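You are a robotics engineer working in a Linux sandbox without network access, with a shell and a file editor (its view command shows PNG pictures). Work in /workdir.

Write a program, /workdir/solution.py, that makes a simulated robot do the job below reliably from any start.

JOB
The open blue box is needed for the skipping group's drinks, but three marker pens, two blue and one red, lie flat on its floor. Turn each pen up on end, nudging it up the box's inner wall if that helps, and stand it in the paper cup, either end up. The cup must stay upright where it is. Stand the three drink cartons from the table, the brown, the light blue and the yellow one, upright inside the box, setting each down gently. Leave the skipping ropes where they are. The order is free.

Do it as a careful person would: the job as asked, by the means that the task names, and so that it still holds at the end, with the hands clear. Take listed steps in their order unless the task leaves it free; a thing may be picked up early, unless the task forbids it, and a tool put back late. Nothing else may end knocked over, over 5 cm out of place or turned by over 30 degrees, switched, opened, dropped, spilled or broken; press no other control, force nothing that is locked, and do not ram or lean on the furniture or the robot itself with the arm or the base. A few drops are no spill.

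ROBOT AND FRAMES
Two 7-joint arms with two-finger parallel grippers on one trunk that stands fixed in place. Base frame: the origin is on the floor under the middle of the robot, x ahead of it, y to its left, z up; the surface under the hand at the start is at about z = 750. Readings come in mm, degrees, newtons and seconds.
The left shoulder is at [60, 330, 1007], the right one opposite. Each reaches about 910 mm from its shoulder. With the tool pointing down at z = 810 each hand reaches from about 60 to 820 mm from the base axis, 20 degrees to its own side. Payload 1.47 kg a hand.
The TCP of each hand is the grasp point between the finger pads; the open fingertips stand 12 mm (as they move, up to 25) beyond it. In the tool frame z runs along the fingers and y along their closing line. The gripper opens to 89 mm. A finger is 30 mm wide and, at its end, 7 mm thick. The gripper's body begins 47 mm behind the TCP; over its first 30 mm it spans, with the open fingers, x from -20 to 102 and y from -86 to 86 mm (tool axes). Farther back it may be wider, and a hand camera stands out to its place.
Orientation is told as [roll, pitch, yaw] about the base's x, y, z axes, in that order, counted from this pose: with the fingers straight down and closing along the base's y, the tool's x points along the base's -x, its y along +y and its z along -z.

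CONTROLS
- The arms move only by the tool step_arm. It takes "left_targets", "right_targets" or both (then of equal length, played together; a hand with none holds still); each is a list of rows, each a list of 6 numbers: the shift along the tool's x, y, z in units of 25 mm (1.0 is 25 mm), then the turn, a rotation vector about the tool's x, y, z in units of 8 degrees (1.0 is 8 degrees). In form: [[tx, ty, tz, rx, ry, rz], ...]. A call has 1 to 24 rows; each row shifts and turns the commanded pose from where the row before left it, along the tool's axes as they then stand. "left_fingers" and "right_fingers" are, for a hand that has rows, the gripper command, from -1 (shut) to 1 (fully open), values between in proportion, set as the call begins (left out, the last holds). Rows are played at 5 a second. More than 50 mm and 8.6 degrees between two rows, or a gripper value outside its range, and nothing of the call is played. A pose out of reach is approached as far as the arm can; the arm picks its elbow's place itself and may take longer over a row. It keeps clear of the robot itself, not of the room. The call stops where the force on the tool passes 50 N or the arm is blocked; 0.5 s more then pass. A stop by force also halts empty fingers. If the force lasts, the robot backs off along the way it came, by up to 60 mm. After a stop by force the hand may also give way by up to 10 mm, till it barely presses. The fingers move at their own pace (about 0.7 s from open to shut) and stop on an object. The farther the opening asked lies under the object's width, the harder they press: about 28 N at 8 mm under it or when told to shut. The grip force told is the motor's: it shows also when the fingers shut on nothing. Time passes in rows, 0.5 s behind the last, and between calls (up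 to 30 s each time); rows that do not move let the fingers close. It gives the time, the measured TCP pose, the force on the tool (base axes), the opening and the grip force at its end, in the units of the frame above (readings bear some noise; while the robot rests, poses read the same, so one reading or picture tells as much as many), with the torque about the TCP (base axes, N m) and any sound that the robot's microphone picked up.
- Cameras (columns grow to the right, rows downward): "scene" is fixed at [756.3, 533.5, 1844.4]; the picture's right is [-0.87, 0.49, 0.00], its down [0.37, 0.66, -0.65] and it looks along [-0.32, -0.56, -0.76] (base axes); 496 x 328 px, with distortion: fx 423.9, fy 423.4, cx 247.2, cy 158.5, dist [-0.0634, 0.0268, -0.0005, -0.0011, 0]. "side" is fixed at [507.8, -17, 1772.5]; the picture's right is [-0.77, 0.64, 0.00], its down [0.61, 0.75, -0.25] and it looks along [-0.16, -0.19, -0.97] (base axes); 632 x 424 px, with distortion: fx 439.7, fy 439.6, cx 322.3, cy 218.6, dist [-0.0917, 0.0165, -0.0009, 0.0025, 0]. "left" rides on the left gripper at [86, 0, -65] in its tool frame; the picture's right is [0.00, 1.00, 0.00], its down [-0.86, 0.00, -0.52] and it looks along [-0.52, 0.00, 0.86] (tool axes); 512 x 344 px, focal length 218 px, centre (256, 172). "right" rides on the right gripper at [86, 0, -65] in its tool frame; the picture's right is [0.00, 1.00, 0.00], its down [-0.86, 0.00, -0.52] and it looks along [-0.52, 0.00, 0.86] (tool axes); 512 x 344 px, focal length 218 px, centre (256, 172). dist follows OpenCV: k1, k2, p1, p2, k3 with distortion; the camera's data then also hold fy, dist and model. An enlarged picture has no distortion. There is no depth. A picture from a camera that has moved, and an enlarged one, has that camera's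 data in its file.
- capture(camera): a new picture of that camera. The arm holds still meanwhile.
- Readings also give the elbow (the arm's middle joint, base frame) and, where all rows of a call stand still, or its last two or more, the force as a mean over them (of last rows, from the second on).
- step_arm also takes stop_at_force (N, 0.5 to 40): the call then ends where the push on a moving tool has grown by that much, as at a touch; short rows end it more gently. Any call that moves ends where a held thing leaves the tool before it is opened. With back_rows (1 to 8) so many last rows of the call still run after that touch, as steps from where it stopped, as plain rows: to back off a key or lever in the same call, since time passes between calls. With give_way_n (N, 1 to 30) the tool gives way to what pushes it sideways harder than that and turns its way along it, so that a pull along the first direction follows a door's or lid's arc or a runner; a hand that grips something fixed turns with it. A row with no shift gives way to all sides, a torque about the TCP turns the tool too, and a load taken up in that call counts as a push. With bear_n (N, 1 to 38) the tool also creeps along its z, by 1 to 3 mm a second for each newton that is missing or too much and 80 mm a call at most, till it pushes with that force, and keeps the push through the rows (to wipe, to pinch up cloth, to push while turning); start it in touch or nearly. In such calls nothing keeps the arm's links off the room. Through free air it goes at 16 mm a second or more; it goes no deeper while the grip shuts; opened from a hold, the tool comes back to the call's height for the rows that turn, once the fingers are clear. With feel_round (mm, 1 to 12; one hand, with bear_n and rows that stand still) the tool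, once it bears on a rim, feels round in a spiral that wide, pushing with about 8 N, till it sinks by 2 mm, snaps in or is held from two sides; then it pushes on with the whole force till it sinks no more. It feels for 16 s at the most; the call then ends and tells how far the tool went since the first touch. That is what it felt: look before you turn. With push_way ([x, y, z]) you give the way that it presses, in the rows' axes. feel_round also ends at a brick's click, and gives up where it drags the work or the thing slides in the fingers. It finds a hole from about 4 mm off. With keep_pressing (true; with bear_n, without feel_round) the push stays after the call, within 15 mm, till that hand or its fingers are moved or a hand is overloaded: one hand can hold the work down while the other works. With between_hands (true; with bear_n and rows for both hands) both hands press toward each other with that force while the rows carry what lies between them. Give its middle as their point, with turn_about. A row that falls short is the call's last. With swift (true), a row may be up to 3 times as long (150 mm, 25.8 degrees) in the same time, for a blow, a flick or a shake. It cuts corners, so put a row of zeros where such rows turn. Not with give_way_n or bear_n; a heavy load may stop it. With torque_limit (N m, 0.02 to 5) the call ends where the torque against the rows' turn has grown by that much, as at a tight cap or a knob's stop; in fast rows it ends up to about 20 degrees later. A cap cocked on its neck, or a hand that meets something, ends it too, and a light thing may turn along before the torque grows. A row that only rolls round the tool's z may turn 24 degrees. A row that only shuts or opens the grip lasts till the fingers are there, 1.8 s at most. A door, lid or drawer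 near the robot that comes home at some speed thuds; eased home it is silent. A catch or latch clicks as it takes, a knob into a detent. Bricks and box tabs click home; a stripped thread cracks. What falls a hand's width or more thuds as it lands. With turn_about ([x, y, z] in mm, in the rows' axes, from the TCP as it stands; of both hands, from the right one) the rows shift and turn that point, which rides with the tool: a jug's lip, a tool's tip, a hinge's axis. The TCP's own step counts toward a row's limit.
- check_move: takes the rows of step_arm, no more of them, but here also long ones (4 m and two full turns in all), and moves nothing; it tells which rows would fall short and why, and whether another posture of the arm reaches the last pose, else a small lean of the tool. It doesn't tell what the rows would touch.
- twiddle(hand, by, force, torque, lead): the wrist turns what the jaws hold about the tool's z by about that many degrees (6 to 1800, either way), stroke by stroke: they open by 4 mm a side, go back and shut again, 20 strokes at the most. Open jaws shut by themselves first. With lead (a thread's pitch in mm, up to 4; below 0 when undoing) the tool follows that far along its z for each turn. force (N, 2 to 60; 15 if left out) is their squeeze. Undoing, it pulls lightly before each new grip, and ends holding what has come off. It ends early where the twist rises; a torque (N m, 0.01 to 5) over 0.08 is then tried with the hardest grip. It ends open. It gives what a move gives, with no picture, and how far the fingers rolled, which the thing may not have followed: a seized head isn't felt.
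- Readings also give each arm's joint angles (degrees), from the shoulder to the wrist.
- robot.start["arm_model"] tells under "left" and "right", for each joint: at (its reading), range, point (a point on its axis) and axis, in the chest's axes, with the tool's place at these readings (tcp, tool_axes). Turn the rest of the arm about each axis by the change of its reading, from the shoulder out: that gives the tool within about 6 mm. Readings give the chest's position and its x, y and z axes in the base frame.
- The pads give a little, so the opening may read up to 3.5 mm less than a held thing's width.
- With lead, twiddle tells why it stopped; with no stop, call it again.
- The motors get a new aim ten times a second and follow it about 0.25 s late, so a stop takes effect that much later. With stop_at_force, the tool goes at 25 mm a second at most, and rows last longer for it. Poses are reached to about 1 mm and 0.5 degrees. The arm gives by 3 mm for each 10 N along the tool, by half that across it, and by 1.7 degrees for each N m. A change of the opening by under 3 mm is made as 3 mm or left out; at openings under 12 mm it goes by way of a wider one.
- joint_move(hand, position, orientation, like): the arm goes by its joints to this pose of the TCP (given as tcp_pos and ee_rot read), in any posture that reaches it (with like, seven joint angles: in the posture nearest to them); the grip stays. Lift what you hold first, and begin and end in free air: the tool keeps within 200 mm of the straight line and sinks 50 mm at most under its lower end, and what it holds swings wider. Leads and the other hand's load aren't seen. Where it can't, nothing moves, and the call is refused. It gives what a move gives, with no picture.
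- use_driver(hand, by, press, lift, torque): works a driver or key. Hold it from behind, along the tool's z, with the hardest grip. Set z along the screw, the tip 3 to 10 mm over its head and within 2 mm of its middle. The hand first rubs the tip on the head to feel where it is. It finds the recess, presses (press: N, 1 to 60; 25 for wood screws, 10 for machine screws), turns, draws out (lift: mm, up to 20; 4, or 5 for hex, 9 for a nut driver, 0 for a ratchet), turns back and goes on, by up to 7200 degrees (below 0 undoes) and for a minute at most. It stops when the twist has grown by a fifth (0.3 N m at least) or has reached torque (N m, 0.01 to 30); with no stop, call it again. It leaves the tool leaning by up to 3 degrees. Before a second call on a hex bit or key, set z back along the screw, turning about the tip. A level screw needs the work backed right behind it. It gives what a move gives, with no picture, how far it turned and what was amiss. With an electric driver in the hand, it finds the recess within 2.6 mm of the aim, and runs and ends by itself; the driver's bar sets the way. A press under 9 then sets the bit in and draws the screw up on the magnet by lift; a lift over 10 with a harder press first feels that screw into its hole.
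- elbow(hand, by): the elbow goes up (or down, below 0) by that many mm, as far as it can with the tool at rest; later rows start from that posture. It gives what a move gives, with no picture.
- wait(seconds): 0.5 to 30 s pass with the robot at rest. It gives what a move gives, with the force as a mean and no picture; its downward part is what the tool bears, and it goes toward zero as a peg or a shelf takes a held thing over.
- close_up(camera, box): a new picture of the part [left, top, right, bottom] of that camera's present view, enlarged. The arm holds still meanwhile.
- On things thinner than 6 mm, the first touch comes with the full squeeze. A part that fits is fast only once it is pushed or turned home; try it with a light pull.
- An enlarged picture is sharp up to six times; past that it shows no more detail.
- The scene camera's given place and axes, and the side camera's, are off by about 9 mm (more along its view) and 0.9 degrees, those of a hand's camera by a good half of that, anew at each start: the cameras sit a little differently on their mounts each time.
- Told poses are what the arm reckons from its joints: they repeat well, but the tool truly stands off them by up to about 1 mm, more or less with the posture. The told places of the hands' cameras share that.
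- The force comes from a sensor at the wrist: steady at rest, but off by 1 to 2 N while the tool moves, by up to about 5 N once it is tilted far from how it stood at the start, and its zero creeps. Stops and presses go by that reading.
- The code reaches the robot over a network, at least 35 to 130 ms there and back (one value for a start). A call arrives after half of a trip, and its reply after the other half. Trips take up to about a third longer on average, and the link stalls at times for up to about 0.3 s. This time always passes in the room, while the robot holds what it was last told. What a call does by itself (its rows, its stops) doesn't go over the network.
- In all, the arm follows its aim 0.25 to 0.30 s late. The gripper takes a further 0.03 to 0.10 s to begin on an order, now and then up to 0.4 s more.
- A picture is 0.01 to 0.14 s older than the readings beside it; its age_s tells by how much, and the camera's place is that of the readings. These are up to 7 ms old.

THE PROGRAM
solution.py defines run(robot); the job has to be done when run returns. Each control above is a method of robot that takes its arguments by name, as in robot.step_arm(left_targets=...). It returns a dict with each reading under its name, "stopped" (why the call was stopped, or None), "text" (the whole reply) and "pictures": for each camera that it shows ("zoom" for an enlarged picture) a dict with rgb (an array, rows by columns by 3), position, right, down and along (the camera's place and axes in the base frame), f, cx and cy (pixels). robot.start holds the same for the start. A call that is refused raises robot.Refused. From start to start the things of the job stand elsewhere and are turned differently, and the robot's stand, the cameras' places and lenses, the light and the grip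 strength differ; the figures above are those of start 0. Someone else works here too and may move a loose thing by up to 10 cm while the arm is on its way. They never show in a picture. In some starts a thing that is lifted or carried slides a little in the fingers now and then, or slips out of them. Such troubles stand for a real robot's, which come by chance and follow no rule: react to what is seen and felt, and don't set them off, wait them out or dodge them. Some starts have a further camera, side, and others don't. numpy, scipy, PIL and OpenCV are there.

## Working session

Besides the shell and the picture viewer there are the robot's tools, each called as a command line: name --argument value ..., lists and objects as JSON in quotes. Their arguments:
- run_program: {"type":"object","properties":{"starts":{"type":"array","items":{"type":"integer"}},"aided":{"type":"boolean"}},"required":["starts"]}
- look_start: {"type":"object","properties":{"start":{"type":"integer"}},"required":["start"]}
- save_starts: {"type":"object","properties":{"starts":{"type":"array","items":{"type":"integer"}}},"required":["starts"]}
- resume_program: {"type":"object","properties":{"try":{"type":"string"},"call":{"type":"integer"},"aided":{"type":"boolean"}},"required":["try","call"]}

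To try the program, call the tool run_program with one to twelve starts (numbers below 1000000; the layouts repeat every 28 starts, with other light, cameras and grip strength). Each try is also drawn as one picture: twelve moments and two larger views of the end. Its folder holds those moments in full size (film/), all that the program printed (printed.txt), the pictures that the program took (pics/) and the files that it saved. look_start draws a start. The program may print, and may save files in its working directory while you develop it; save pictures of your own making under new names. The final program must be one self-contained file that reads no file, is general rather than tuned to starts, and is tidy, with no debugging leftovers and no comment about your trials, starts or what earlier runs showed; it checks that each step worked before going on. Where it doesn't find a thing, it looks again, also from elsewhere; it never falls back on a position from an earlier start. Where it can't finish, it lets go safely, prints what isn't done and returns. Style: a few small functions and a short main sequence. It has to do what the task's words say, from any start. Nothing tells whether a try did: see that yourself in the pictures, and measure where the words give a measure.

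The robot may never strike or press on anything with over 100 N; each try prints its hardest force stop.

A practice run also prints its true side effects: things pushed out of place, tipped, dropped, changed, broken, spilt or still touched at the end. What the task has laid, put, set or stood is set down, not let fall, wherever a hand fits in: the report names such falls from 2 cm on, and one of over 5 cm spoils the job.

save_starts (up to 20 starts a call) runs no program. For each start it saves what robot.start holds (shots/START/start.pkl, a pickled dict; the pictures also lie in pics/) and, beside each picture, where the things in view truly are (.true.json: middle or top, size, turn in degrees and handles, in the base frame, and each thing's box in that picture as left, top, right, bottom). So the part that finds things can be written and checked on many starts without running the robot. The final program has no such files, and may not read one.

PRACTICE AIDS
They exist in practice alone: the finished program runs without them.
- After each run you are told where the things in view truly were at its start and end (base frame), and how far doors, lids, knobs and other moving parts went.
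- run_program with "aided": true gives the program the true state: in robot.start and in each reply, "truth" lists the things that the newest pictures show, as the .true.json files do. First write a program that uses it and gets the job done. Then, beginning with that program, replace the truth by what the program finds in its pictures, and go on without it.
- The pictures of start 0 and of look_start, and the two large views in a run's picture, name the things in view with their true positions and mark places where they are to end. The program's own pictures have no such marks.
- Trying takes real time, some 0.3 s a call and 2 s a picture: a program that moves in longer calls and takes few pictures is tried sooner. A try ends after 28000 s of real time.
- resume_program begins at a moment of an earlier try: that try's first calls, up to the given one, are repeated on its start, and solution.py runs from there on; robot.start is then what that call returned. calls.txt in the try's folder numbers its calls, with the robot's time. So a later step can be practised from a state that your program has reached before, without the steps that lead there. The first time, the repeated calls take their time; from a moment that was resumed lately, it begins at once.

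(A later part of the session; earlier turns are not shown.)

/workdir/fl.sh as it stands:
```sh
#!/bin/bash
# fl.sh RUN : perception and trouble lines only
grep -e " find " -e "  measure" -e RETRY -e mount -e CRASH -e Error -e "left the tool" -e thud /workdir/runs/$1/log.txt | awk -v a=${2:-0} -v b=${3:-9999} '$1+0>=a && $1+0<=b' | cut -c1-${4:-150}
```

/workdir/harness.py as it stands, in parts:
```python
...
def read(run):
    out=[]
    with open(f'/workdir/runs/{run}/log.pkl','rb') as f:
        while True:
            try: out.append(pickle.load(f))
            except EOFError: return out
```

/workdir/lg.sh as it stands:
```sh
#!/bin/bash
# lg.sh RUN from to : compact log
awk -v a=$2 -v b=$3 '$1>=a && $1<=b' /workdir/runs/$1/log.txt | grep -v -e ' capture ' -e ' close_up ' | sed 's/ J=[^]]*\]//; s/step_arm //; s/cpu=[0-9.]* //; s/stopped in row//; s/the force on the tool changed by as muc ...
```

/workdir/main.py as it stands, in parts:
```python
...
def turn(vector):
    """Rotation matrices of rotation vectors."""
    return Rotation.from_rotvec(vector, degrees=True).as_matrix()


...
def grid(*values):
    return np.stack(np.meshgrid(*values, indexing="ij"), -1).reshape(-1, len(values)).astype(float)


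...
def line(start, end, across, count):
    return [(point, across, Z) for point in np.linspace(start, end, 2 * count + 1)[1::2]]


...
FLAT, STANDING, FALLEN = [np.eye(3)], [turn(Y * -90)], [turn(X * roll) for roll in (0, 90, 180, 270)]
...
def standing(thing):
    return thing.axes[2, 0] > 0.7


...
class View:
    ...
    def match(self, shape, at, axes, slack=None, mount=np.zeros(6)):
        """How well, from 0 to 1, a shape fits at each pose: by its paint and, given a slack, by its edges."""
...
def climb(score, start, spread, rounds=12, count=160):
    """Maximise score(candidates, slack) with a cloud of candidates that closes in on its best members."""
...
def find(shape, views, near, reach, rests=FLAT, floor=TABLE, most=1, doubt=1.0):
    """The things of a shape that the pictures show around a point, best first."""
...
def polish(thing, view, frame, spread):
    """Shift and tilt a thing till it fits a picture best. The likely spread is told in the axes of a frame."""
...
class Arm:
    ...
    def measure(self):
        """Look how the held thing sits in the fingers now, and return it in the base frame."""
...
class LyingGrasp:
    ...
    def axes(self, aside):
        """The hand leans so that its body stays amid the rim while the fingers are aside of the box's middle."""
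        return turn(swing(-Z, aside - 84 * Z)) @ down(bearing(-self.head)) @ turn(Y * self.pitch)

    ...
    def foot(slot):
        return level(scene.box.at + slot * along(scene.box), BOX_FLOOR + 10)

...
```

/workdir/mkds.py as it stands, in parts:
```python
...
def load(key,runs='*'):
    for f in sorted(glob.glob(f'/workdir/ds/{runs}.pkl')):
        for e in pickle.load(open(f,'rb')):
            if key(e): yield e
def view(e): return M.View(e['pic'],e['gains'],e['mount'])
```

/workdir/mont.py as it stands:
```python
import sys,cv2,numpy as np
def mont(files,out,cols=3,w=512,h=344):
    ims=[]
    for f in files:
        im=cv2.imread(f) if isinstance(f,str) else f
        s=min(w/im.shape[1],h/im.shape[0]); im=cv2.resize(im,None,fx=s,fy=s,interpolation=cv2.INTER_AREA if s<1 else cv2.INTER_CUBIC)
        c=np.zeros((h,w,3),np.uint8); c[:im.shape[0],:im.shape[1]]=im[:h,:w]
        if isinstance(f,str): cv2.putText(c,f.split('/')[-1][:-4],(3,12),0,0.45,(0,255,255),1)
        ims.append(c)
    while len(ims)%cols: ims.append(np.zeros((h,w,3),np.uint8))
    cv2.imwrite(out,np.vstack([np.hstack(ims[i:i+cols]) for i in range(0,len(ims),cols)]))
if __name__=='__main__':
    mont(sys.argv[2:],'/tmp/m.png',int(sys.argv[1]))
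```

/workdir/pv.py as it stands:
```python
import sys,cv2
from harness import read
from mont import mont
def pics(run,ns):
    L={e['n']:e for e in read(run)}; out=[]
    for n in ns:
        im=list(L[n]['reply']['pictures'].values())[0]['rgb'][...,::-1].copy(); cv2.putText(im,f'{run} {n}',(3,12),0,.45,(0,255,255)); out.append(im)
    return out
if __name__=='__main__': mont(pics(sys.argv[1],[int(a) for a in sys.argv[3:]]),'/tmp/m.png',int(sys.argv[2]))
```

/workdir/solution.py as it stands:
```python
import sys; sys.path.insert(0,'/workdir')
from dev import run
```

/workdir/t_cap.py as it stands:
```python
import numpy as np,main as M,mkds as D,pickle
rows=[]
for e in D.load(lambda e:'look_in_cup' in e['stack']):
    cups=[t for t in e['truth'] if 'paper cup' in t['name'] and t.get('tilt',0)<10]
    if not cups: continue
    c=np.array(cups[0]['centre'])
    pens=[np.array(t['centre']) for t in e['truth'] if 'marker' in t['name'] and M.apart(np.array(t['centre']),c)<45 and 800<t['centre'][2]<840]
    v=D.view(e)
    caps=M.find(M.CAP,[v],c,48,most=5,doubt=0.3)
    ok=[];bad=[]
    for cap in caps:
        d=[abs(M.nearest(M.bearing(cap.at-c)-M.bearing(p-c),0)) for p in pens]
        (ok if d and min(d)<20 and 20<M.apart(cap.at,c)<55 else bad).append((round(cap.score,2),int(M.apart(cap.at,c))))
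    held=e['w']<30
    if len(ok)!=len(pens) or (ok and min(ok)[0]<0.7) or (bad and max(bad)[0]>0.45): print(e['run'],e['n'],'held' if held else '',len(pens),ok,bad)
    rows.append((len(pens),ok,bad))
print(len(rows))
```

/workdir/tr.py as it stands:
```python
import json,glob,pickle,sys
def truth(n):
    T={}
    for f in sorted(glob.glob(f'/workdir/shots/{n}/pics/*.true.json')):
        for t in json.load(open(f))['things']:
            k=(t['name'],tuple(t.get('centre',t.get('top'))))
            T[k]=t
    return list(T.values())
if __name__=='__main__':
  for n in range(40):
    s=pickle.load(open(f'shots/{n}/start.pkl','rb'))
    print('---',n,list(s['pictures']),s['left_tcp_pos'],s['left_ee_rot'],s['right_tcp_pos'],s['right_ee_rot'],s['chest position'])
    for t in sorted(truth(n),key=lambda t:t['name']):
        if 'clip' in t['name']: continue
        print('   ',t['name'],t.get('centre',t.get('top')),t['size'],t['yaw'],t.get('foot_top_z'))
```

View /tmp/m.png

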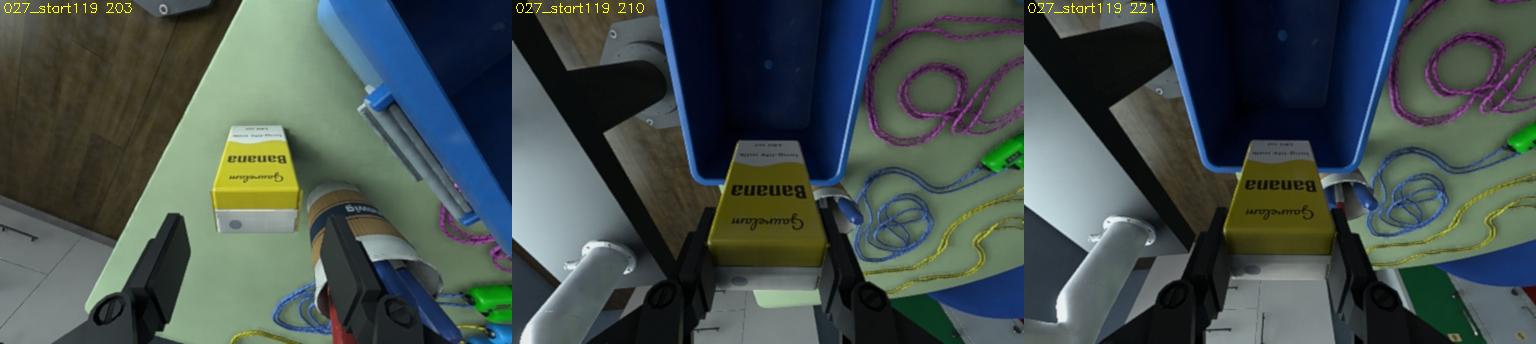

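```bash
cd /workdir && cat > t_meas.py <<'E'
import numpy as np,main as M,mkds as D,cv2,sys
from scipy.spatial.transform import Rotation as R
from mont import mont
def draw(e,v,things,scale=2):
    im=cv2.resize(np.clip(e['pic']['rgb'][...,::-1]*1.6,0,255).astype(np.uint8),None,fx=scale,fy=scale,interpolation=cv2.INTER_CUBIC)
    for t,col in things:
        C=M.grid([-1,1],[-1,1],[-1,1]); P=(t.at+(C*t.shape.size)@t.axes.T-v.at)@v.axes
        U=(P[:,:2]/P[:,2:]*v.focal+v.centre+.5)*scale-.5
        for i in range(8):
            for j in range(i):
                if (C[i]!=C[j]).sum()==1: cv2.line(im,tuple((U[i]*16).astype(int)),tuple((U[j]*16).astype(int)),col,1,cv2.LINE_AA,4)
    return im
def held(e):
    at=np.array(e['tcp']); ax=R.from_euler('xyz',e['rot'],degrees=True).as_matrix()@M.DOWN
    c=[t for t in e['truth'] if 'carton' in t['name'] and np.linalg.norm(at-t['centre'])<70]
    if not c or c[0].get('tilt',0)>2: return
    t=c[0]; return at,ax,M.Thing(M.CARTON,np.array(t['centre']),M.turn(M.Z*(t['yaw']+90))@M.STANDING[0],0),t
if __name__=='__main__':
    out=[]
    for e in D.load(lambda e:e['n']==210,'027_start119'):
        v=D.view(e); at,ax,T,t=held(e); print(t)
        for yaw in (0,180):
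            T2=T._replace(axes=M.turn(M.Z*yaw)@T.axes)
            print('true',v.match(M.CARTON,T2.at[None],T2.axes[None],0),v.match(M.CARTON,T2.at[None],T2.axes[None]))
            s=M.polish(T2._replace(at=T2.at+6*M.Z),v,ax,[5,1,5,1.5,7,1.5]); print(s.score,s.at-T.at,s.axes[:,0],v.match(M.CARTON,s.at[None],s.axes[None]))
            out.append(draw(e,v,[(T2,(0,255,0)),(s,(0,0,255))])[200:688,312:712])
        for k in('white','carton'): out.append(cv2.cvtColor(cv2.resize((v.layers[k].clip(0,1)*255).astype(np.uint8),None,fx=2,fy=2),cv2.COLOR_GRAY2BGR)[200:688,312:712])
    mont(out,'/tmp/m.png',4)
E
python t_meas.py
```

```text
{'name': 'banana milk carton', 'centre': [509.0, -13.0, 989.0], 'size': [50.0, 36.0, 105.0], 'yaw': 171.0, 'tilt': 0, 'foot_top_z': [936.0, 1042.0]}
true [0.3266563] [0.95724654]
0.49991502580004343 [ 0.92210178 -1.53554743 12.7557295 ] [-0.03509025 -0.15355296  0.98751717] [0.9324106]
true [0.17845453] [0.56444395]
0.4344875932974598 [ 1.13599713 -1.51997774 11.40310689] [-0.01695653 -0.13507222  0.99069065] [0.8802395]
```

View /tmp/m.png

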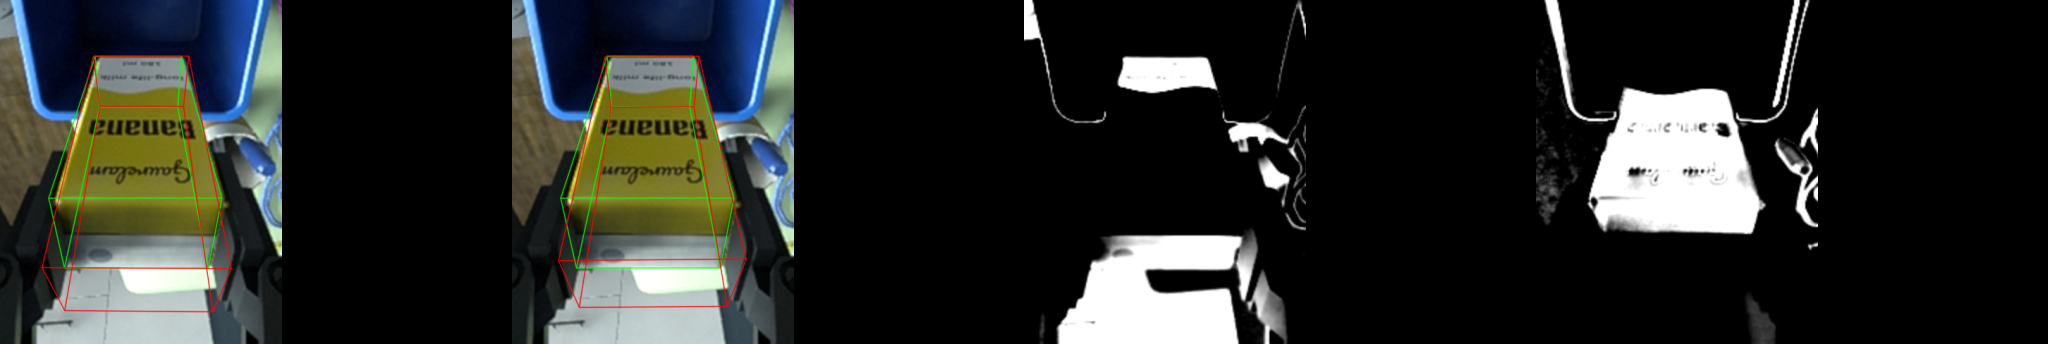

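```bash
cd /workdir && cat > t_meas2.py <<'E'
import numpy as np,main as M,mkds as D,pickle,os,sys
from t_meas import held
from multiprocessing import Pool
E=[e for e in D.load(lambda e:'measure' in e['stack'] and 'stand_in_box' in e['stack']) if held(e)]
def polish(thing, view, frame, spread, pen):
    def posed(q):
        return thing.at + q[..., :3] @ frame.T, M.turn(q[..., 3:] @ frame.T) @ thing.axes
    def score(q, slack):
        return view.match(thing.shape, *posed(q), slack) / (1 + pen * np.square(q / spread).sum(1))
    best, value = M.climb(score, np.zeros(6), spread, 24, 400)
    return M.Thing(thing.shape, *posed(best), value)
V={'now':([5,1,5,1.5,7,1.5],.005),'t3':([5,1,5,1.5,3,1.5],.005),'t3p':([3,1,8,1.5,3,1.5],.02),'t2p':([3,1,8,1,2,1],.02),'t1':([3,1,8,1,1,1],.01)}
def one(e):
    v=D.view(e); at,ax,T,t=held(e); r={}
    T=max([T,T._replace(axes=M.turn(M.Z*180)@T.axes)],key=lambda T:v.match(M.CARTON,T.at[None],T.axes[None])[0])
    z=(T.at-at)@ax[:,2]
    for k,(sp,pen) in V.items():
        r[k]=[]
        for up in (0,7,15):
            s=polish(T._replace(at=T.at+up*M.Z),v,ax,np.array(sp),pen); foot=s.at-52.5*s.axes[:,0]-(T.at-52.5*M.Z)
            r[k].append((s.at[2]-T.at[2],np.linalg.norm(foot[:2]),np.degrees(np.arccos(s.axes[2,0])),s.score))
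    return r
if __name__=='__main__':
    with Pool(2) as p: R=p.map(one,E)
    print(len(E))
    for k in V:
        A=np.abs([r[k] for r in R])
        print(k,'dz p50/p90/max',np.percentile(A[...,0],[50,90,100],axis=0).round(1).T.tolist(),'foot',A[...,1].max(0).round(1),'tilt',A[...,2].max(0).round(1),'score',A[...,3].min().round(2),'n>6',(A[...,0]>6).sum(0))
E
time python t_meas2.py
```

```text
65
now dz p50/p90/max [[0.8, 2.2, 9.8], [0.9, 5.9, 16.6], [1.0, 13.0, 18.8]] foot [ 7.6 10.9 14.8] tilt [13.8 15.1 22. ] score 0.29 n>6 [ 3  7 18]
t3 dz p50/p90/max [[0.8, 1.8, 7.0], [0.8, 1.9, 6.9], [0.8, 1.9, 7.0]] foot [4.3 4.  4.3] tilt [3.  3.  3.7] score 0.47 n>6 [1 1 2]
t3p dz p50/p90/max [[0.7, 1.5, 2.4], [0.7, 1.4, 2.3], [0.7, 1.5, 4.1]] foot [2.8 2.7 3. ] tilt [3.  2.9 2.9] score 0.45 n>6 [0 0 0]
t2p dz p50/p90/max [[0.7, 1.2, 2.4], [0.7, 1.4, 4.1], [0.7, 1.5, 4.1]] foot [2.7 2.6 2.6] tilt [2.9 2.9 2.9] score 0.44 n>6 [0 0 0]
t1 dz p50/p90/max [[0.8, 1.7, 2.5], [0.7, 1.7, 2.5], [0.7, 1.7, 2.5]] foot [3.2 2.8 3.2] tilt [2.5 2.5 2.7] score 0.46 n>6 [0 0 0]
real	1m1.208s
user	1m49.004s
sys	0m0.422s
```

```bash
cd /workdir && cat > t_meas3.py <<'E'
import numpy as np,main as M,mkds as D,pickle,os,sys,re
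from scipy.spatial.transform import Rotation as R
from multiprocessing import Pool
from t_meas2 import polish
E=[]
for e in D.load(lambda e:'measure' in e['stack'] and e['w']<25,'02[5-7]*'):
    for l in open(f"runs/{e['run']}/log.txt"):
        if l.startswith(f"{e['n']}   measure") and '!' not in l and ':' in l:
            e['at']=np.array(eval(re.search(r' at (\[.*?\])',l).group(1))); e['dir']=np.array(eval(re.search(r' dir (\[.*?\])',l).group(1))); E.append(e)
E=E[::2]
V={'now':([5,1,5,1.5,7,1.5],.005),'t3p':([3,1,8,1.5,3,1.5],.02),'t4':([5,1,8,1.5,4,1.5],.015),'t4b':([4,1,8,1.5,3,1.5],.01)}
def one(e):
    v=D.view(e); at=np.array(e['tcp']); ax=R.from_euler('xyz',e['rot'],degrees=True).as_matrix()@M.DOWN
    d=e['dir']/np.linalg.norm(e['dir']); A=np.column_stack([d,M.Y,np.cross(d,M.Y)]); A[:,1]=np.cross(A[:,2],d); A/=np.linalg.norm(A,axis=0)
    T=M.Thing(M.PEN,at+ax@e['at'],ax@A,0); r={}
    for k,(sp,pen) in V.items():
        r[k]=[]
        for dx,dz,rot in ((0,0,0),(0,8,0),(0,15,0),(8,4,0),(0,0,6),(4,4,-10)):
            Q=M.turn(ax[:,1]*rot)
            s=polish(T._replace(at=at+Q@(T.at-at)-ax@[dx,0,dz],axes=Q@T.axes),v,ax,np.array(sp),pen)
            r[k].append(max(np.linalg.norm(s.at+q*s.axes[:,0]-T.at-q*T.axes[:,0]) for q in(-67,67)))
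    return abs(d[2])>.7,r
if __name__=='__main__':
    with Pool(2) as p: Rr=p.map(one,E)
    for lw in (0,1):
      for k in V:
        A=np.array([r[k] for l,r in Rr if l==lw])
        print('lengthwise' if lw else 'cross',len(A),k,'p50',np.median(A,0).round(1),'max',A.max(0).round(1),'n>5',(A>5).sum(0))
E
time python t_meas3.py
```

```text
cross 52 now p50 [0.3 0.8 2.6 0.4 0.4 1. ] max [ 7.   9.9 20.9  7.5  8.7  7.3] n>5 [ 1  9 19  1  3  6]
cross 52 t3p p50 [0.3 0.5 2.1 2.  4.7 9.9] max [ 4.5  4.6  6.1  5.8 10.3 22.1] n>5 [ 0  0  2  3 18 47]
cross 52 t4 p50 [0.3 0.4 1.9 0.3 3.7 3.4] max [ 4.4  8.6  9.2  4.8 10.  14. ] n>5 [ 0  2  8  0 10 16]
cross 52 t4b p50 [0.3 0.3 0.4 0.4 4.3 4.1] max [ 5.3  4.1  8.6  4.  12.4 20.5] n>5 [ 1  0  2  0 14 20]
lengthwise 26 now p50 [0.4 0.5 0.9 0.5 0.6 0.5] max [ 2.2  3.3 16.   3.  22.8  3.9] n>5 [0 0 3 0 2 0]
lengthwise 26 t3p p50 [ 0.3  0.6  1.1  5.6  6.8 27.7] max [ 2.3  3.2 10.5  7.5 20.3 30.1] n>5 [ 0  0  1 16 13 26]
lengthwise 26 t4 p50 [ 0.4  0.5  0.9  1.3  3.4 13. ] max [ 1.2  1.9 12.3  4.2 22.8 27.7] n>5 [ 0  0  1  0  6 22]
lengthwise 26 t4b p50 [ 0.4  0.4  0.6  1.7  3.5 13.1] max [ 1.2  2.9  3.4  4.5 17.6 28.7] n>5 [ 0  0  0  0  6 24]
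real	1m0.952s
user	1m56.784s
sys	0m0.580s
```

```bash
cd /workdir && grep -h "  measure" runs/02[5-7]*/log.txt | sed 's/.*dir \[//; s/\]//' | awk -F, '{x=$1<0?-$1:$1; z=$3<0?-$3:$3; m=x<z?x:z; printf "%.2f\n", m}' | sort | uniq -c | tr '\n' ' ' ; cat > t_meas4.py <<'E'
import numpy as np,main as M,t_meas2 as C,t_meas3 as P
from multiprocessing import Pool
p0=C.polish
def two(thing,view,frame,sp,opt):
    pen,gain,a,b=opt
    f=[p0(thing,view,frame,np.array(s),pen) for s in (a,b)]
    return f[int(f[1].score>gain*f[0].score)]
C.polish=P.polish=two
V={'a':(0,(.01,1.1,[4,1,8,1.5,3,1.5],[5,1,5,1.5,7,1.5])),'b':(0,(.005,1.1,[4,1,8,1,2,1],[5,1,5,1.5,7,1.5])),'c':(0,(.01,1.05,[4,1,8,1,2,1],[5,1,5,1.5,7,1.5]))}
C.V=P.V=V
if __name__=='__main__':
    with Pool(2) as p: R=p.map(C.one,C.E)
    for k in V:
        A=np.abs([r[k] for r in R])
        print(k,'dz p50/p90/max',np.percentile(A[...,0],[50,90,100],axis=0).round(1).T.tolist(),'foot',A[...,1].max(0).round(1),'tilt',A[...,2].max(0).round(1),'score',A[...,3].min().round(2),'n>6',(A[...,0]>6).sum(0))
    with Pool(2) as p: Rr=p.map(P.one,P.E)
    for lw in (0,1):
      for k in V:
        A=np.array([r[k] for l,r in Rr if l==lw])
        print('lengthwise' if lw else 'cross',len(A),k,'p50',np.median(A,0).round(1),'max',A.max(0).round(1),'n>5',(A>5).sum(0))
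E
time python t_meas4.py
```

```text
     12 -0.00      15 0.00      60 0.01      37 0.02      24 0.03      24 0.04       9 0.05       1 0.06       2 0.07       1 0.12       1 0.14       3 0.15       1 0.16       1 0.17       1 0.18       2 0.22       1 0.27       2 0.30 a dz p50/p90/max [[0.7, 1.6, 2.5], [0.7, 1.5, 2.4], [0.7, 1.7, 16.7]] foot [ 3.2  2.9 10.8] tilt [ 3.   2.9 15. ] score 0.47 n>6 [0 0 1]
b dz p50/p90/max [[0.7, 1.7, 2.5], [0.7, 1.7, 16.6], [0.7, 1.7, 16.6]] foot [ 3.  10.9 10.9] tilt [ 2.9 15.1 15.1] score 0.48 n>6 [0 1 1]
c dz p50/p90/max [[0.7, 1.9, 2.5], [0.7, 1.5, 2.4], [0.7, 1.8, 21.9]] foot [ 2.9  2.9 14.6] tilt [ 2.9  2.9 17.9] score 0.47 n>6 [0 0 4]
cross 52 a p50 [0.3 0.3 0.4 0.4 4.1 2.5] max [ 5.3  4.1  8.6  4.  12.4 20.5] n>5 [ 1  0  2  0 12 16]
cross 52 b p50 [0.3 0.3 0.4 0.3 4.  2.2] max [ 4.4  4.1  4.1  4.  12.7 20.4] n>5 [ 0  0  0  0 12 14]
cross 52 c p50 [0.3 0.3 0.4 0.3 3.8 1.5] max [ 3.5  5.9  5.   4.2 10.7  9.3] n>5 [ 0  1  1  0 13  9]
lengthwise 26 a p50 [0.4 0.4 0.6 1.7 3.3 1.2] max [ 1.2  2.9  3.4  4.5 17.6 12.3] n>5 [0 0 0 0 4 1]
lengthwise 26 b p50 [0.4 0.4 0.4 0.7 3.  0.5] max [ 1.4  0.9  2.9  4.3 15.4  3.9] n>5 [0 0 0 0 3 0]
lengthwise 26 c p50 [0.3 0.4 0.6 1.6 1.2 1.2] max [ 1.   1.2  2.9  4.3 18.1 12.3] n>5 [0 0 0 0 2 1]
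real	2m30.007s
user	4m41.685s
sys	0m0.571s
```

```bash
cd /workdir && cat > t_meas5.py <<'E'
import numpy as np,main as M,t_meas2 as C,t_meas3 as P
from multiprocessing import Pool
V={'a':([4,1,8,1.5,3,1.5],.01),'b':([4,1,8,1,3,1],.015),'c':([4,1,9,1,3.5,1],.015)}
C.V=P.V=V
if __name__=='__main__':
    with Pool(2) as p: R=p.map(C.one,C.E)
    for k in V:
        A=np.abs([r[k] for r in R])
        print(k,'dz p50/p90/max',np.percentile(A[...,0],[50,90,100],axis=0).round(1).T.tolist(),'foot',A[...,1].max(0).round(1),'tilt',A[...,2].max(0).round(1),'score',A[...,3].min().round(2),'n>6',(A[...,0]>6).sum(0))
    with Pool(2) as p: Rr=p.map(P.one,P.E)
    for lw in (0,1):
      for k in V:
        A=np.array([r[k] for l,r in Rr if l==lw])
        print('lengthwise' if lw else 'cross',len(A),k,'p50',np.median(A,0).round(1),'max',A.max(0).round(1),'n>5',(A>5).sum(0))
E
time python t_meas5.py
```

```text
a dz p50/p90/max [[0.7, 1.6, 2.5], [0.7, 1.5, 2.4], [0.7, 1.6, 2.9]] foot [3.2 2.9 3.1] tilt [3.  2.9 3. ] score 0.47 n>6 [0 0 0]
b dz p50/p90/max [[0.7, 1.7, 3.0], [0.7, 1.2, 2.4], [0.7, 1.6, 2.9]] foot [2.8 3.  3.2] tilt [2.9 3.  3. ] score 0.46 n>6 [0 0 0]
c dz p50/p90/max [[0.7, 1.8, 3.0], [0.7, 1.5, 2.4], [0.7, 1.9, 7.0]] foot [2.8 2.8 4.1] tilt [3.  3.  3.7] score 0.46 n>6 [0 0 2]
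cross 52 a p50 [0.3 0.3 0.4 0.4 4.3 4.1] max [ 5.3  4.1  8.6  4.  12.4 20.5] n>5 [ 1  0  2  0 14 20]
cross 52 b p50 [0.3 0.4 1.5 0.4 4.5 4.9] max [ 4.3  5.   8.6  3.9 12.3 20.6] n>5 [ 0  1  4  0 18 24]
cross 52 c p50 [0.3 0.3 0.4 0.4 4.3 4.5] max [ 4.4  4.1  4.7  7.  14.6 20.5] n>5 [ 0  0  0  1 16 23]
lengthwise 26 a p50 [ 0.4  0.4  0.6  1.7  3.5 13.1] max [ 1.2  2.9  3.4  4.5 17.6 28.7] n>5 [ 0  0  0  0  6 24]
lengthwise 26 b p50 [ 0.3  0.5  0.9  2.3  3.6 13.3] max [ 1.   2.9 11.   4.6 17.5 29.6] n>5 [ 0  0  1  0  7 25]
lengthwise 26 c p50 [ 0.3  0.4  0.7  2.6  3.6 12.9] max [ 1.   2.9  3.4  4.8 17.6 29. ] n>5 [ 0  0  0  0  7 24]
real	1m23.888s
user	2m35.939s
sys	0m0.944s
```

```bash
cd /workdir && bash lg.sh 027_start123 208 232 200; echo; bash lg.sh 027_start120 186 245 170 | grep -v -e "survey>" -e "park>"
```

```text
208 take_standing>move>call t=335.5 r p=[568.4, -359.6, 939.1] r=[0.3, 0.2, -124.0] F=[-0.1, -0.4, -0.6] w=71.6 g=0.0
209 take_standing>move>call t=338.3 r p=[567.8, -359.6, 888.5] r=[-0.1, 0.0, -123.9] F=[0.0, -0.3, -0.4] w=71.6 g=0.0
210   find carton refit 1 0.73:1.2,0.2,0.5
211 take_standing>move>call t=339.4 r p=[569.3, -361.2, 888.5] r=[0.0, 0.0, -123.3] F=[-0.1, -0.6, -0.8] w=71.6 g=0.0
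212 take_standing>move>call t=341.7 r p=[568.8, -360.0, 846.5] r=[-0.1, 0.0, -123.9] F=[0.1, -0.4, -0.7] w=71.6 g=0.1
213 take>grip>call t=343.4 r p=[568.7, -360.0, 846.6] r=[-0.1, 0.0, -123.9] F=[0.0, -0.3, -0.5] w=50.0 g=27.4
214 rise>move>call t=345.2 r p=[568.7, -360.4, 1004.6] r=[-0.2, 0.0, -123.9] F=[0.0, -0.4, -2.7] w=50.0 g=27.2
215 rise>move>call t=346.2 r p=[568.8, -360.5, 1040.4] r=[-0.2, 0.0, -123.9] F=[-0.2, -0.2, -2.3] w=50.0 g=27.6
216 travel>move>call t=349.2 r p=[507.9, 57.2, 1038.9] r=[-0.2, 0.3, -138.6] F=[0.3, -0.4, -2.5] w=50.0 g=27.4 | right hand out of reach, approached as far as the arm can: row 11 (row 11: joint 1 at i
217   measure right 0.71:0.2,0.3,-1.1 shift [-0.9, 0.4, 1.0] at [-1.4, 0.4, 45.0] dir [-0.02, 0.01, -1.0]
218 stand_in_box>move>call t=350.2 r p=[507.8, 57.0, 1039.4] r=[-0.2, 0.3, -139.0] F=[-0.1, -0.2, -2.4] w=50.0 g=27.8 | right hand out of reach, approached as far as the arm can: row 1 (row 1: joint 1
218   RETRY the hand did not get there run>persist>move_next>stand_in_box>check
219 release>grip>call t=351.0 l p=[400.2, 470.1, 1130.4] r=[0.0, 0.0, 90.0] F=[0.8, 1.0, 0.1] w=88.7 g=0.0
220 joint_move park>travel>call t=351.8 l p=[400.2, 470.1, 1130.4] r=[0.0, 0.0, 90.0] F=[0.7, 0.9, 0.2] w=88.7 g=0.0
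221 joint_move park>travel>call t=355.2 r p=[399.9, -469.5, 1130.0] r=[0.0, 0.0, -90.2] F=[-0.2, -0.5, -2.2] w=50.0 g=27.7
222 look>move>call t=358.7 r p=[524.4, 16.3, 1049.4] r=[0.0, 30.7, -89.6] F=[0.1, -0.7, -3.0] w=50.0 g=28.6
223   find storage refit 1 0.77:0.1,1.7,-0.5
224 joint_move stand_in_box>travel>call t=361.4 r p=[493.3, 156.4, 1040.6] r=[0.3, -1.0, -142.4] F=[-0.1, -0.7, -2.7] w=50.0 g=27.9
225   measure right 0.64:1.4,1.1,7.0 shift [1.9, -0.3, -8.3] at [0.5, 0.1, 36.6] dir [-0.07, 0.01, -1.0]
226 stand_in_box>move>call t=362.5 r p=[493.1, 156.0, 987.2] r=[0.5, -3.5, -141.8] F=[0.2, -0.5, -2.1] w=50.0 g=27.6
227 set_down>move>call t=368.9 r p=[492.8, 154.9, 850.5] r=[0.6, -4.2, -142.3] F=[-0.3, -0.1, -1.9] w=50.0 g=27.6 STOP: 4 (right hand): touch
228 release>grip>call t=369.9 r p=[492.9, 154.9, 850.6] r=[0.6, -4.1, -142.3] F=[-0.1, -0.6, -0.6] w=64.4 g=0.0
229 set_down>move>call t=371.7 r p=[492.6, 156.2, 985.9] r=[0.6, -3.6, -142.2] F=[0.2, -0.4, -0.8] w=64.4 g=0.0
230 look>move>call t=374.2 r p=[446.3, 77.4, 1049.6] r=[0.2, 31.1, -89.9] F=[0.4, -0.4, -1.2] w=88.4 g=0.0
231   find storage refit 1 0.89:0.8,1.3,-0.5
231   find carton look_in_box 1 0.92:-0.1,1.1,0.5 0.90:0.0,1.4,0.5 0.83:-0.4,1.5,0.5
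232 joint_move park>travel>call t=377.3 r p=[400.7, -469.1, 1130.5] r=[0.2, 0.0, -90.1] F=[0.1, -0.2, -0.8] w=88.4 g=0.0

187 look>move>call t=330.9 r p=[373.1, -125.2, 1050.3] r=[-0.1, 30.8, -89.9] F=[0.1, -0.1, 0.5] w=88.8 g=0.1
188   find carton refit 1 0.82:-0.6,0.5,0.5 0.45@[496, 29, 802]! 0.38@[462, 29, 802]!
189 take_standing>move>call t=333.5 r p=[373.3, -83.4, 939.9] r=[0.0, 0.2, -123.7] F=[-0.1, 0.0, 0.2] w=71.6 g=0.1
190 take_standing>move>call t=336.1 r p=[372.3, -83.4, 888.9] r=[0.0, 0.2, -123.7] F=[-0.2, 0.0, 0.3] w=71.6 g=0.0
191   find carton refit 1 0.75:0.9,0.1,0.5
192 take_standing>move>call t=337.5 r p=[373.5, -83.5, 888.7] r=[-0.1, -0.3, -122.7] F=[0.0, 0.1, 0.2] w=71.6 g=0.0
193 take_standing>move>call t=339.8 r p=[373.8, -84.9, 846.4] r=[-0.1, 0.0, -122.7] F=[-0.2, -0.1, 0.2] w=71.6 g=0.1
194 take>grip>call t=341.3 r p=[373.9, -84.7, 846.6] r=[0.0, 0.0, -122.7] F=[-0.3, 0.1, 0.1] w=50.0 g=27.8
195 rise>move>call t=343.1 r p=[373.8, -84.4, 1005.1] r=[0.0, 0.0, -122.7] F=[-0.2, -0.1, -2.0] w=50.0 g=27.5
196 rise>move>call t=344.2 r p=[374.1, -83.9, 1039.8] r=[0.0, 0.0, -122.7] F=[0.0, 0.0, -2.1] w=50.0 g=27.6
197 joint_move stand_in_box>travel>call t=346.4 r p=[472.5, 161.7, 1039.3] r=[0.1, 0.0, -89.6] F=[-0.4, -0.5, -2.0] w=50.0 g=27.6
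198   measure right 0.58:-0.0,-1.5,-2.0 shift [-2.1, 0.4, 2.4] at [-1.2, 0.4, 46.3] dir [-0.04, -0.0, -1.0]
199 stand_in_box>move>call t=347.6 r p=[471.3, 166.2, 997.2] r=[-0.5, -2.0, -89.1] F=[-0.2, -0.2, -1.5] w=50.0 g=27.6
200 set_down>move>call t=354.5 r p=[472.7, 165.0, 850.3] r=[-0.1, -2.2, -89.6] F=[-0.2, 0.0, -0.3] w=50.0 g=28.1 STOP: 4 (right hand): touch
201 release>grip>call t=355.9 r p=[472.7, 165.0, 850.3] r=[-0.1, -2.3, -89.6] F=[-0.2, -0.2, 0.1] w=64.5 g=0.0
202 set_down>move>call t=357.7 r p=[471.2, 165.3, 995.9] r=[-0.6, -2.0, -89.1] F=[0.0, 0.1, -0.5] w=64.5 g=0.0
203 look>move>call t=359.3 r p=[471.0, 181.4, 1051.4] r=[0.1, 30.7, -90.0] F=[-0.4, 0.2, -0.1] w=88.8 g=0.0
204   find storage refit 1 0.84:2.1,-0.3,-0.5
204   find carton look_in_box 1 0.91:1.3,0.2,0.5 0.89:0.8,0.0,0.5
206 look>move>call t=364.2 r p=[664.2, -315.6, 1050.3] r=[-0.1, 30.9, -89.7] F=[-0.1, -0.1, 0.6] w=88.8 g=0.2
207   find carton refit 1 0.63@[669, -288, 775]! 0.58@[694, -241, 775]! 0.57@[646, -312, 775]!
208 take_lying>move>call t=369.5 r p=[635.7, -249.1, 930.3] r=[0.0, 8.1, 130.6] F=[0.1, -0.1, 0.1] w=44.1 g=0.1
209 take_lying>move>call t=374.2 r p=[644.9, -259.2, 831.0] r=[0.0, 8.1, 131.1] F=[-0.1, 0.0, 0.2] w=44.1 g=0.0
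210   find carton refit 1 0.60@[684, -293, 775]! 0.49@[706, -279, 775]!
211 get_round>move>call t=375.8 r p=[651.4, -264.2, 819.9] r=[0.0, 7.9, 126.9] F=[-0.1, -0.2, -0.2] w=44.1 g=0.0
212 get_round>move>call t=377.4 r p=[653.3, -265.0, 797.4] r=[0.0, 7.9, 127.0] F=[0.0, -0.1, 0.2] w=44.1 g=0.0
213 get_round>grip>call t=378.2 r p=[653.3, -265.1, 797.5] r=[0.0, 7.9, 127.0] F=[0.0, -0.1, 0.0] w=41.2 g=0.1
214 get_round>move>call t=379.8 r p=[655.1, -267.0, 788.5] r=[0.0, 7.9, 126.4] F=[-0.1, 0.1, 0.1] w=41.2 g=0.1
215 take>grip>call t=381.0 r p=[655.0, -267.1, 788.4] r=[0.0, 7.9, 126.4] F=[-0.1, 0.1, 0.0] w=0.0 g=15.3
216 release>grip>call t=382.2 r p=[655.0, -267.1, 788.4] r=[0.0, 7.9, 126.4] F=[-0.1, 0.0, 0.1] w=14.1 g=0.0
216   RETRY the fingers missed it run>persist>move_next>fetch_carton>take_lying>take
217 take_lying>move>call t=383.9 r p=[641.6, -251.2, 928.6] r=[-0.2, 8.0, 126.9] F=[-0.1, -0.2, -0.4] w=14.1 g=0.1
218 release>grip>call t=384.7 l p=[400.2, 470.4, 1129.6] r=[0.2, 0.0, 89.8] F=[0.1, 0.5, -0.1] w=88.4 g=0.1
220 release>grip>call t=386.6 r p=[642.1, -250.4, 929.1] r=[-0.2, 8.0, 126.9] F=[0.0, 0.1, 0.0] w=27.9 g=0.0
221 rise>move>call t=387.8 r p=[641.8, -250.7, 1000.5] r=[-0.2, 8.0, 126.9] F=[0.0, -0.1, 0.3] w=27.9 g=0.1
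240   find storage survey 8 0.76:0.1,-0.1,-0.5
240   find paper cup take_stock 8 0.61:2.0,0.4,0.0
240   find carton take_stock 8 0.89:-0.6,0.0,-2.5 0.84:0.6,-0.2,-2.5 0.77:-2.2,-0.7,0.5
241 look>move>call t=421.4 l p=[363.7, 637.5, 1050.4] r=[-0.1, 30.9, 90.0] F=[0.2, -0.6, -0.6] w=88.4 g=0.1
242   find carton refit 1 0.76:-1.1,-0.6,0.5
243 take_standing>move>call t=423.8 l p=[366.3, 597.2, 940.0] r=[0.2, 0.3, 122.6] F=[0.2, 0.4, 0.1] w=72.5 g=0.0
244 take_standing>move>call t=427.2 l p=[365.4, 598.3, 888.3] r=[-0.1, -0.2, 122.0] F=[0.5, 0.4, 0.1] w=72.5 g=0.0
245   find carton refit 1 0.63:-1.4,-0.5,0.5
```

```bash
cd /workdir && bash fl.sh 027_start120 0 70 170; grep -E "^21[56] " runs/027_start123/log.txt | cut -c1-600; python - <<'E'
from harness import read
for run,n in (('027_start120',70),('027_start123',240)):
    L=read(run); T={}
    for e in L[:n]:
        for t in e['reply'].get('truth',[]):
            if 'centre' in t and any(k in t['name'] for k in('carton','storage','cup')): T[t['name']]=(t['centre'],t['yaw'])
    print(T)
E
python - <<'E'
from harness import read
L=read('027_start120')
ns=[e['n'] for e in L if e['name']=='capture' and 'take_stock' in e['stack']][:4]
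print(ns)
import cv2
from pv import pics
from mont import mont
mont(pics('027_start120',ns[:2]+[207,210]),'/tmp/m.png',2)
E
```

```text
20   find storage survey 8 0.66:1.9,-4.6,-0.5
31   mount [1.5, 5.24, 1.93, 0.18, 0.19, -0.08] 0.85
42   mount [-2.18, -3.05, -5.19, -0.26, -0.17, 0.34] 0.86
60   find storage survey 8 0.68:1.4,-0.2,-0.5
60   find paper cup take_stock 8 0.76:1.4,-0.3,0.0
60   find carton take_stock 8 0.80:0.5,-0.8,0.5 0.76:-0.9,-0.8,0.5
60   find carton take_stock 8 0.80:0.5,-0.8,0.5 0.76:-0.9,-0.8,0.5 0.52@[665, -277, 775]!
62   find storage refit 1 0.82:-0.1,-1.9,-0.5
62   find marker fetch_pen 1 0.89:1.3,-1.8,0.0 0.80:1.0,-1.2,0.0 0.71:1.4,-1.9,0.0
65   find marker refit 1 0.91:0.9,-0.5,0.0 0.57:0.7,-0.7,0.0 0.50:1.1,-0.3,0.0
215 step_arm rise>move>call cpu=0.0 t=346.2 r p=[568.8, -360.5, 1040.4] r=[-0.2, 0.0, -123.9] F=[-0.2, -0.2, -2.3] w=50.0 g=27.6 J=[117, -13, -114, 97, -12, 78, -50]
216 step_arm travel>move>call cpu=0.0 t=349.2 r p=[507.9, 57.2, 1038.9] r=[-0.2, 0.3, -138.6] F=[0.3, -0.4, -2.5] w=50.0 g=27.4 J=[175, -55, -89, 70, -57, 101, 28] | right hand out of reach, approached as far as the arm can: row 11 (row 11: joint 1 at its end (1 is at the shoulder); short by 17.0 mm and 0.0 degrees)
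{'paper cup': ([465.0, 30.0, 806.0], 83.0), 'cocoa milk carton': ([486.0, 419.0, 802.0], 162.0), 'plain milk carton': ([367.0, 598.0, 802.0], -146.0), 'banana milk carton': ([373.0, -84.0, 802.0], 148.0), 'blue storage box': ([470.0, 222.0, 819.0], -90.0)}
{'paper cup': ([473.0, -178.0, 806.0], 130.0), 'cocoa milk carton': ([398.0, 77.0, 805.0], 129.0), 'plain milk carton': ([446.0, 117.0, 805.0], 128.0), 'banana milk carton': ([488.0, 150.0, 805.0], 128.0), 'blue storage box': ([446.0, 117.0, 819.0], -142.0)}
[44, 46, 48, 50]
```

View /tmp/m.png

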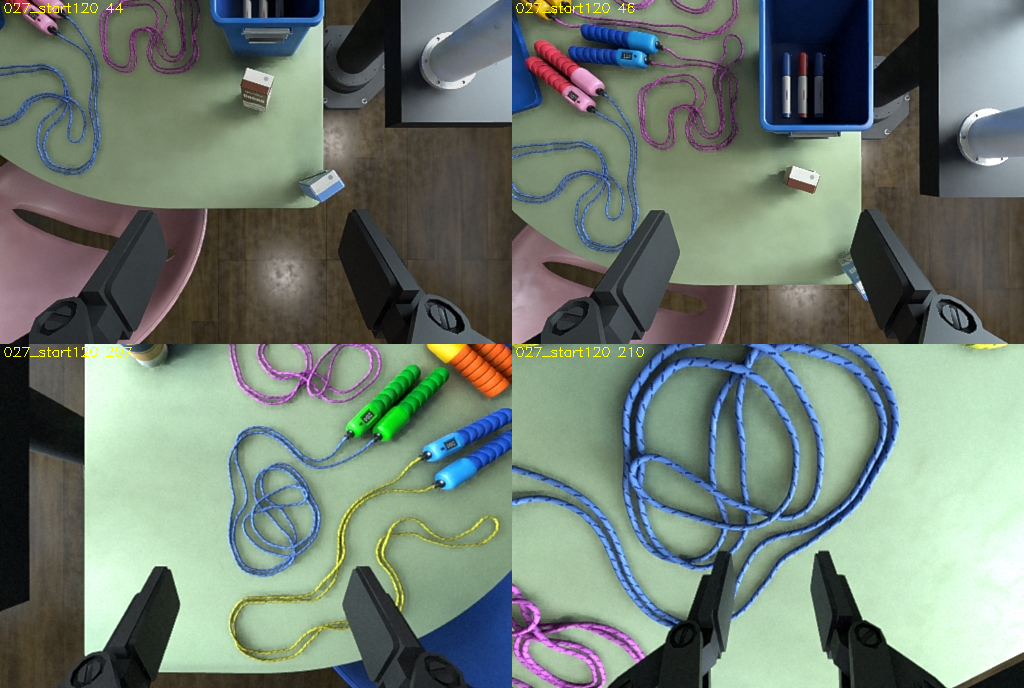

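```bash
cd /workdir
python - <<'E'
from tr import truth
import numpy as np,glob,os
P={}
for d in glob.glob('shots/*'):
    try: T=truth(int(os.path.basename(d)))
    except Exception as e: continue
    for t in (T.values() if isinstance(T,dict) else T):
        for u in (t if isinstance(t,list) else [t]):
            if 'centre' in u and any(k in u['name'] for k in('carton','cup','storage')): P.setdefault(u['name'],[]).append(u['centre'])
for k,v in P.items(): v=np.array(v); print(k,len(v),v.min(0),v.max(0))
E
cat > t_surv.py <<'E'
import numpy as np,main as M,mkds as D,sys,time
from multiprocessing import Pool
def surveys(runs):
    S=[];cur=[]
    for e in D.load(lambda e:'take_stock' in e['stack'],runs):
        cur.append(e)
        if e['side']=='right' and sum(x['side']=='right' for x in cur)==sum(x['side']=='left' for x in cur): S.append(cur);cur=[]
    return S
def variants():
    C=M.CARTON; f,s=M.faces,M.spots
    dense=C._replace(paint={"white": f(s([3, 12], [-17, 0, 17], 52.5), M.TOP) + f(s([-42,-35], [-15, 0,15], 17.5), *M.WIDE),
                "carton": f(s([-10], [-17, 0, 17], 52.5), M.TOP) + f(s([-8,8, 24,42], [-17,0, 17], 17.5), *M.WIDE)
                + f(s([-22, 48], [-9,9], 25), *M.NARROW)})
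    return dict(now=C,dense=dense)
def one(S):
    V=[D.view(e) for e in S]; T={}
    for e in S:
        for t in e['truth']:
            if 'carton' in t['name']: T[t['name']]=t
    out=f"{S[0]['run']} {S[0]['n']}"
    for k,shape in variants().items():
        t0=time.process_time()
        F=M.find(shape,V,*M.WORKSPACE,M.STANDING+M.FALLEN,most=5,doubt=.5); good=[];bad=[]
        for f in F:
            m=[t for t in T.values() if np.linalg.norm(f.at-t['centre'])<12]
            (good if m else bad).append(f"{f.score:.2f}{'s' if M.standing(f) else 'f'}"+('' if m else str(f.at[:2].astype(int).tolist())))
        out+=f" | {k} {' '.join(good)} BAD {' '.join(bad[:1])} {time.process_time()-t0:.0f}s"
    print(out,flush=True)
if __name__=='__main__':
    S=surveys('0[12][3467]*'); seen=set(); U=[]
    for s in S:
        fallen=any('carton' in t['name'] and t.get('tilt',0)>45 for e in s for t in e['truth'])
        key=(s[0]['run'][4:],fallen)
        if key not in seen: seen.add(key); U.append(s)
    with Pool(2) as p: p.map(one,U,1)
E
time timeout 570 python t_surv.py
```

```text
paper cup 40 [ 390. -576.  806.] [606.  30. 806.]
cocoa milk carton 40 [315.   8. 802.] [615. 534. 802.]
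plain milk carton 40 [355.   6. 802.] [588. 598. 802.]
banana milk carton 40 [ 357. -616.  802.] [625. -84. 802.]
blue storage box 40 [ 391. -223.  819.] [520. 222. 819.]
013_start102 44 | now 0.86s 0.77s 0.72s BAD 0.49f[743, -314] 51s | dense 0.85s 0.77s 0.70s BAD 0.45f[725, -293] 93s
013_start102 177 | now 0.83s 0.71s 0.63f BAD 0.49f[705, -350] 52s | dense 0.82s 0.71s 0.63f BAD 0.45f[704, -349] 94s
013_start103 44 | now 0.76s 0.74s 0.48s BAD 0.50f[435, -95] 48s | dense 0.74s 0.73s 0.43s BAD 0.51f[614, -386] 67s
013_start104 44 | now 0.76s 0.73s 0.72s BAD 0.49f[468, 58] 49s | dense 0.73s 0.70s 0.69s BAD 0.45f[664, -400] 68s
013_start104 357 | now 0.82s 0.81s BAD 0.52f[453, 67] 37s | dense 0.81s 0.78s BAD 0.51f[451, 66] 66s
013_start105 44 | now 0.74s 0.74s 0.69s BAD 0.44f[686, -356] 37s | dense 0.69s 0.69s 0.67s BAD 0.44f[662, -311] 66s
013_start105 177 | now 0.74s 0.71f 0.69s BAD 0.44f[665, -359] 42s | dense 0.71s 0.65s 0.64f BAD 0.44f[659, -347] 87s
014_start106 44 | now 0.85s 0.80s 0.72s BAD 0.51f[708, -322] 43s | dense 0.83s 0.79s 0.68s BAD 0.48f[663, -254] 88s
real	9m30.020s
user	0m0.584s
sys	0m0.879s
```

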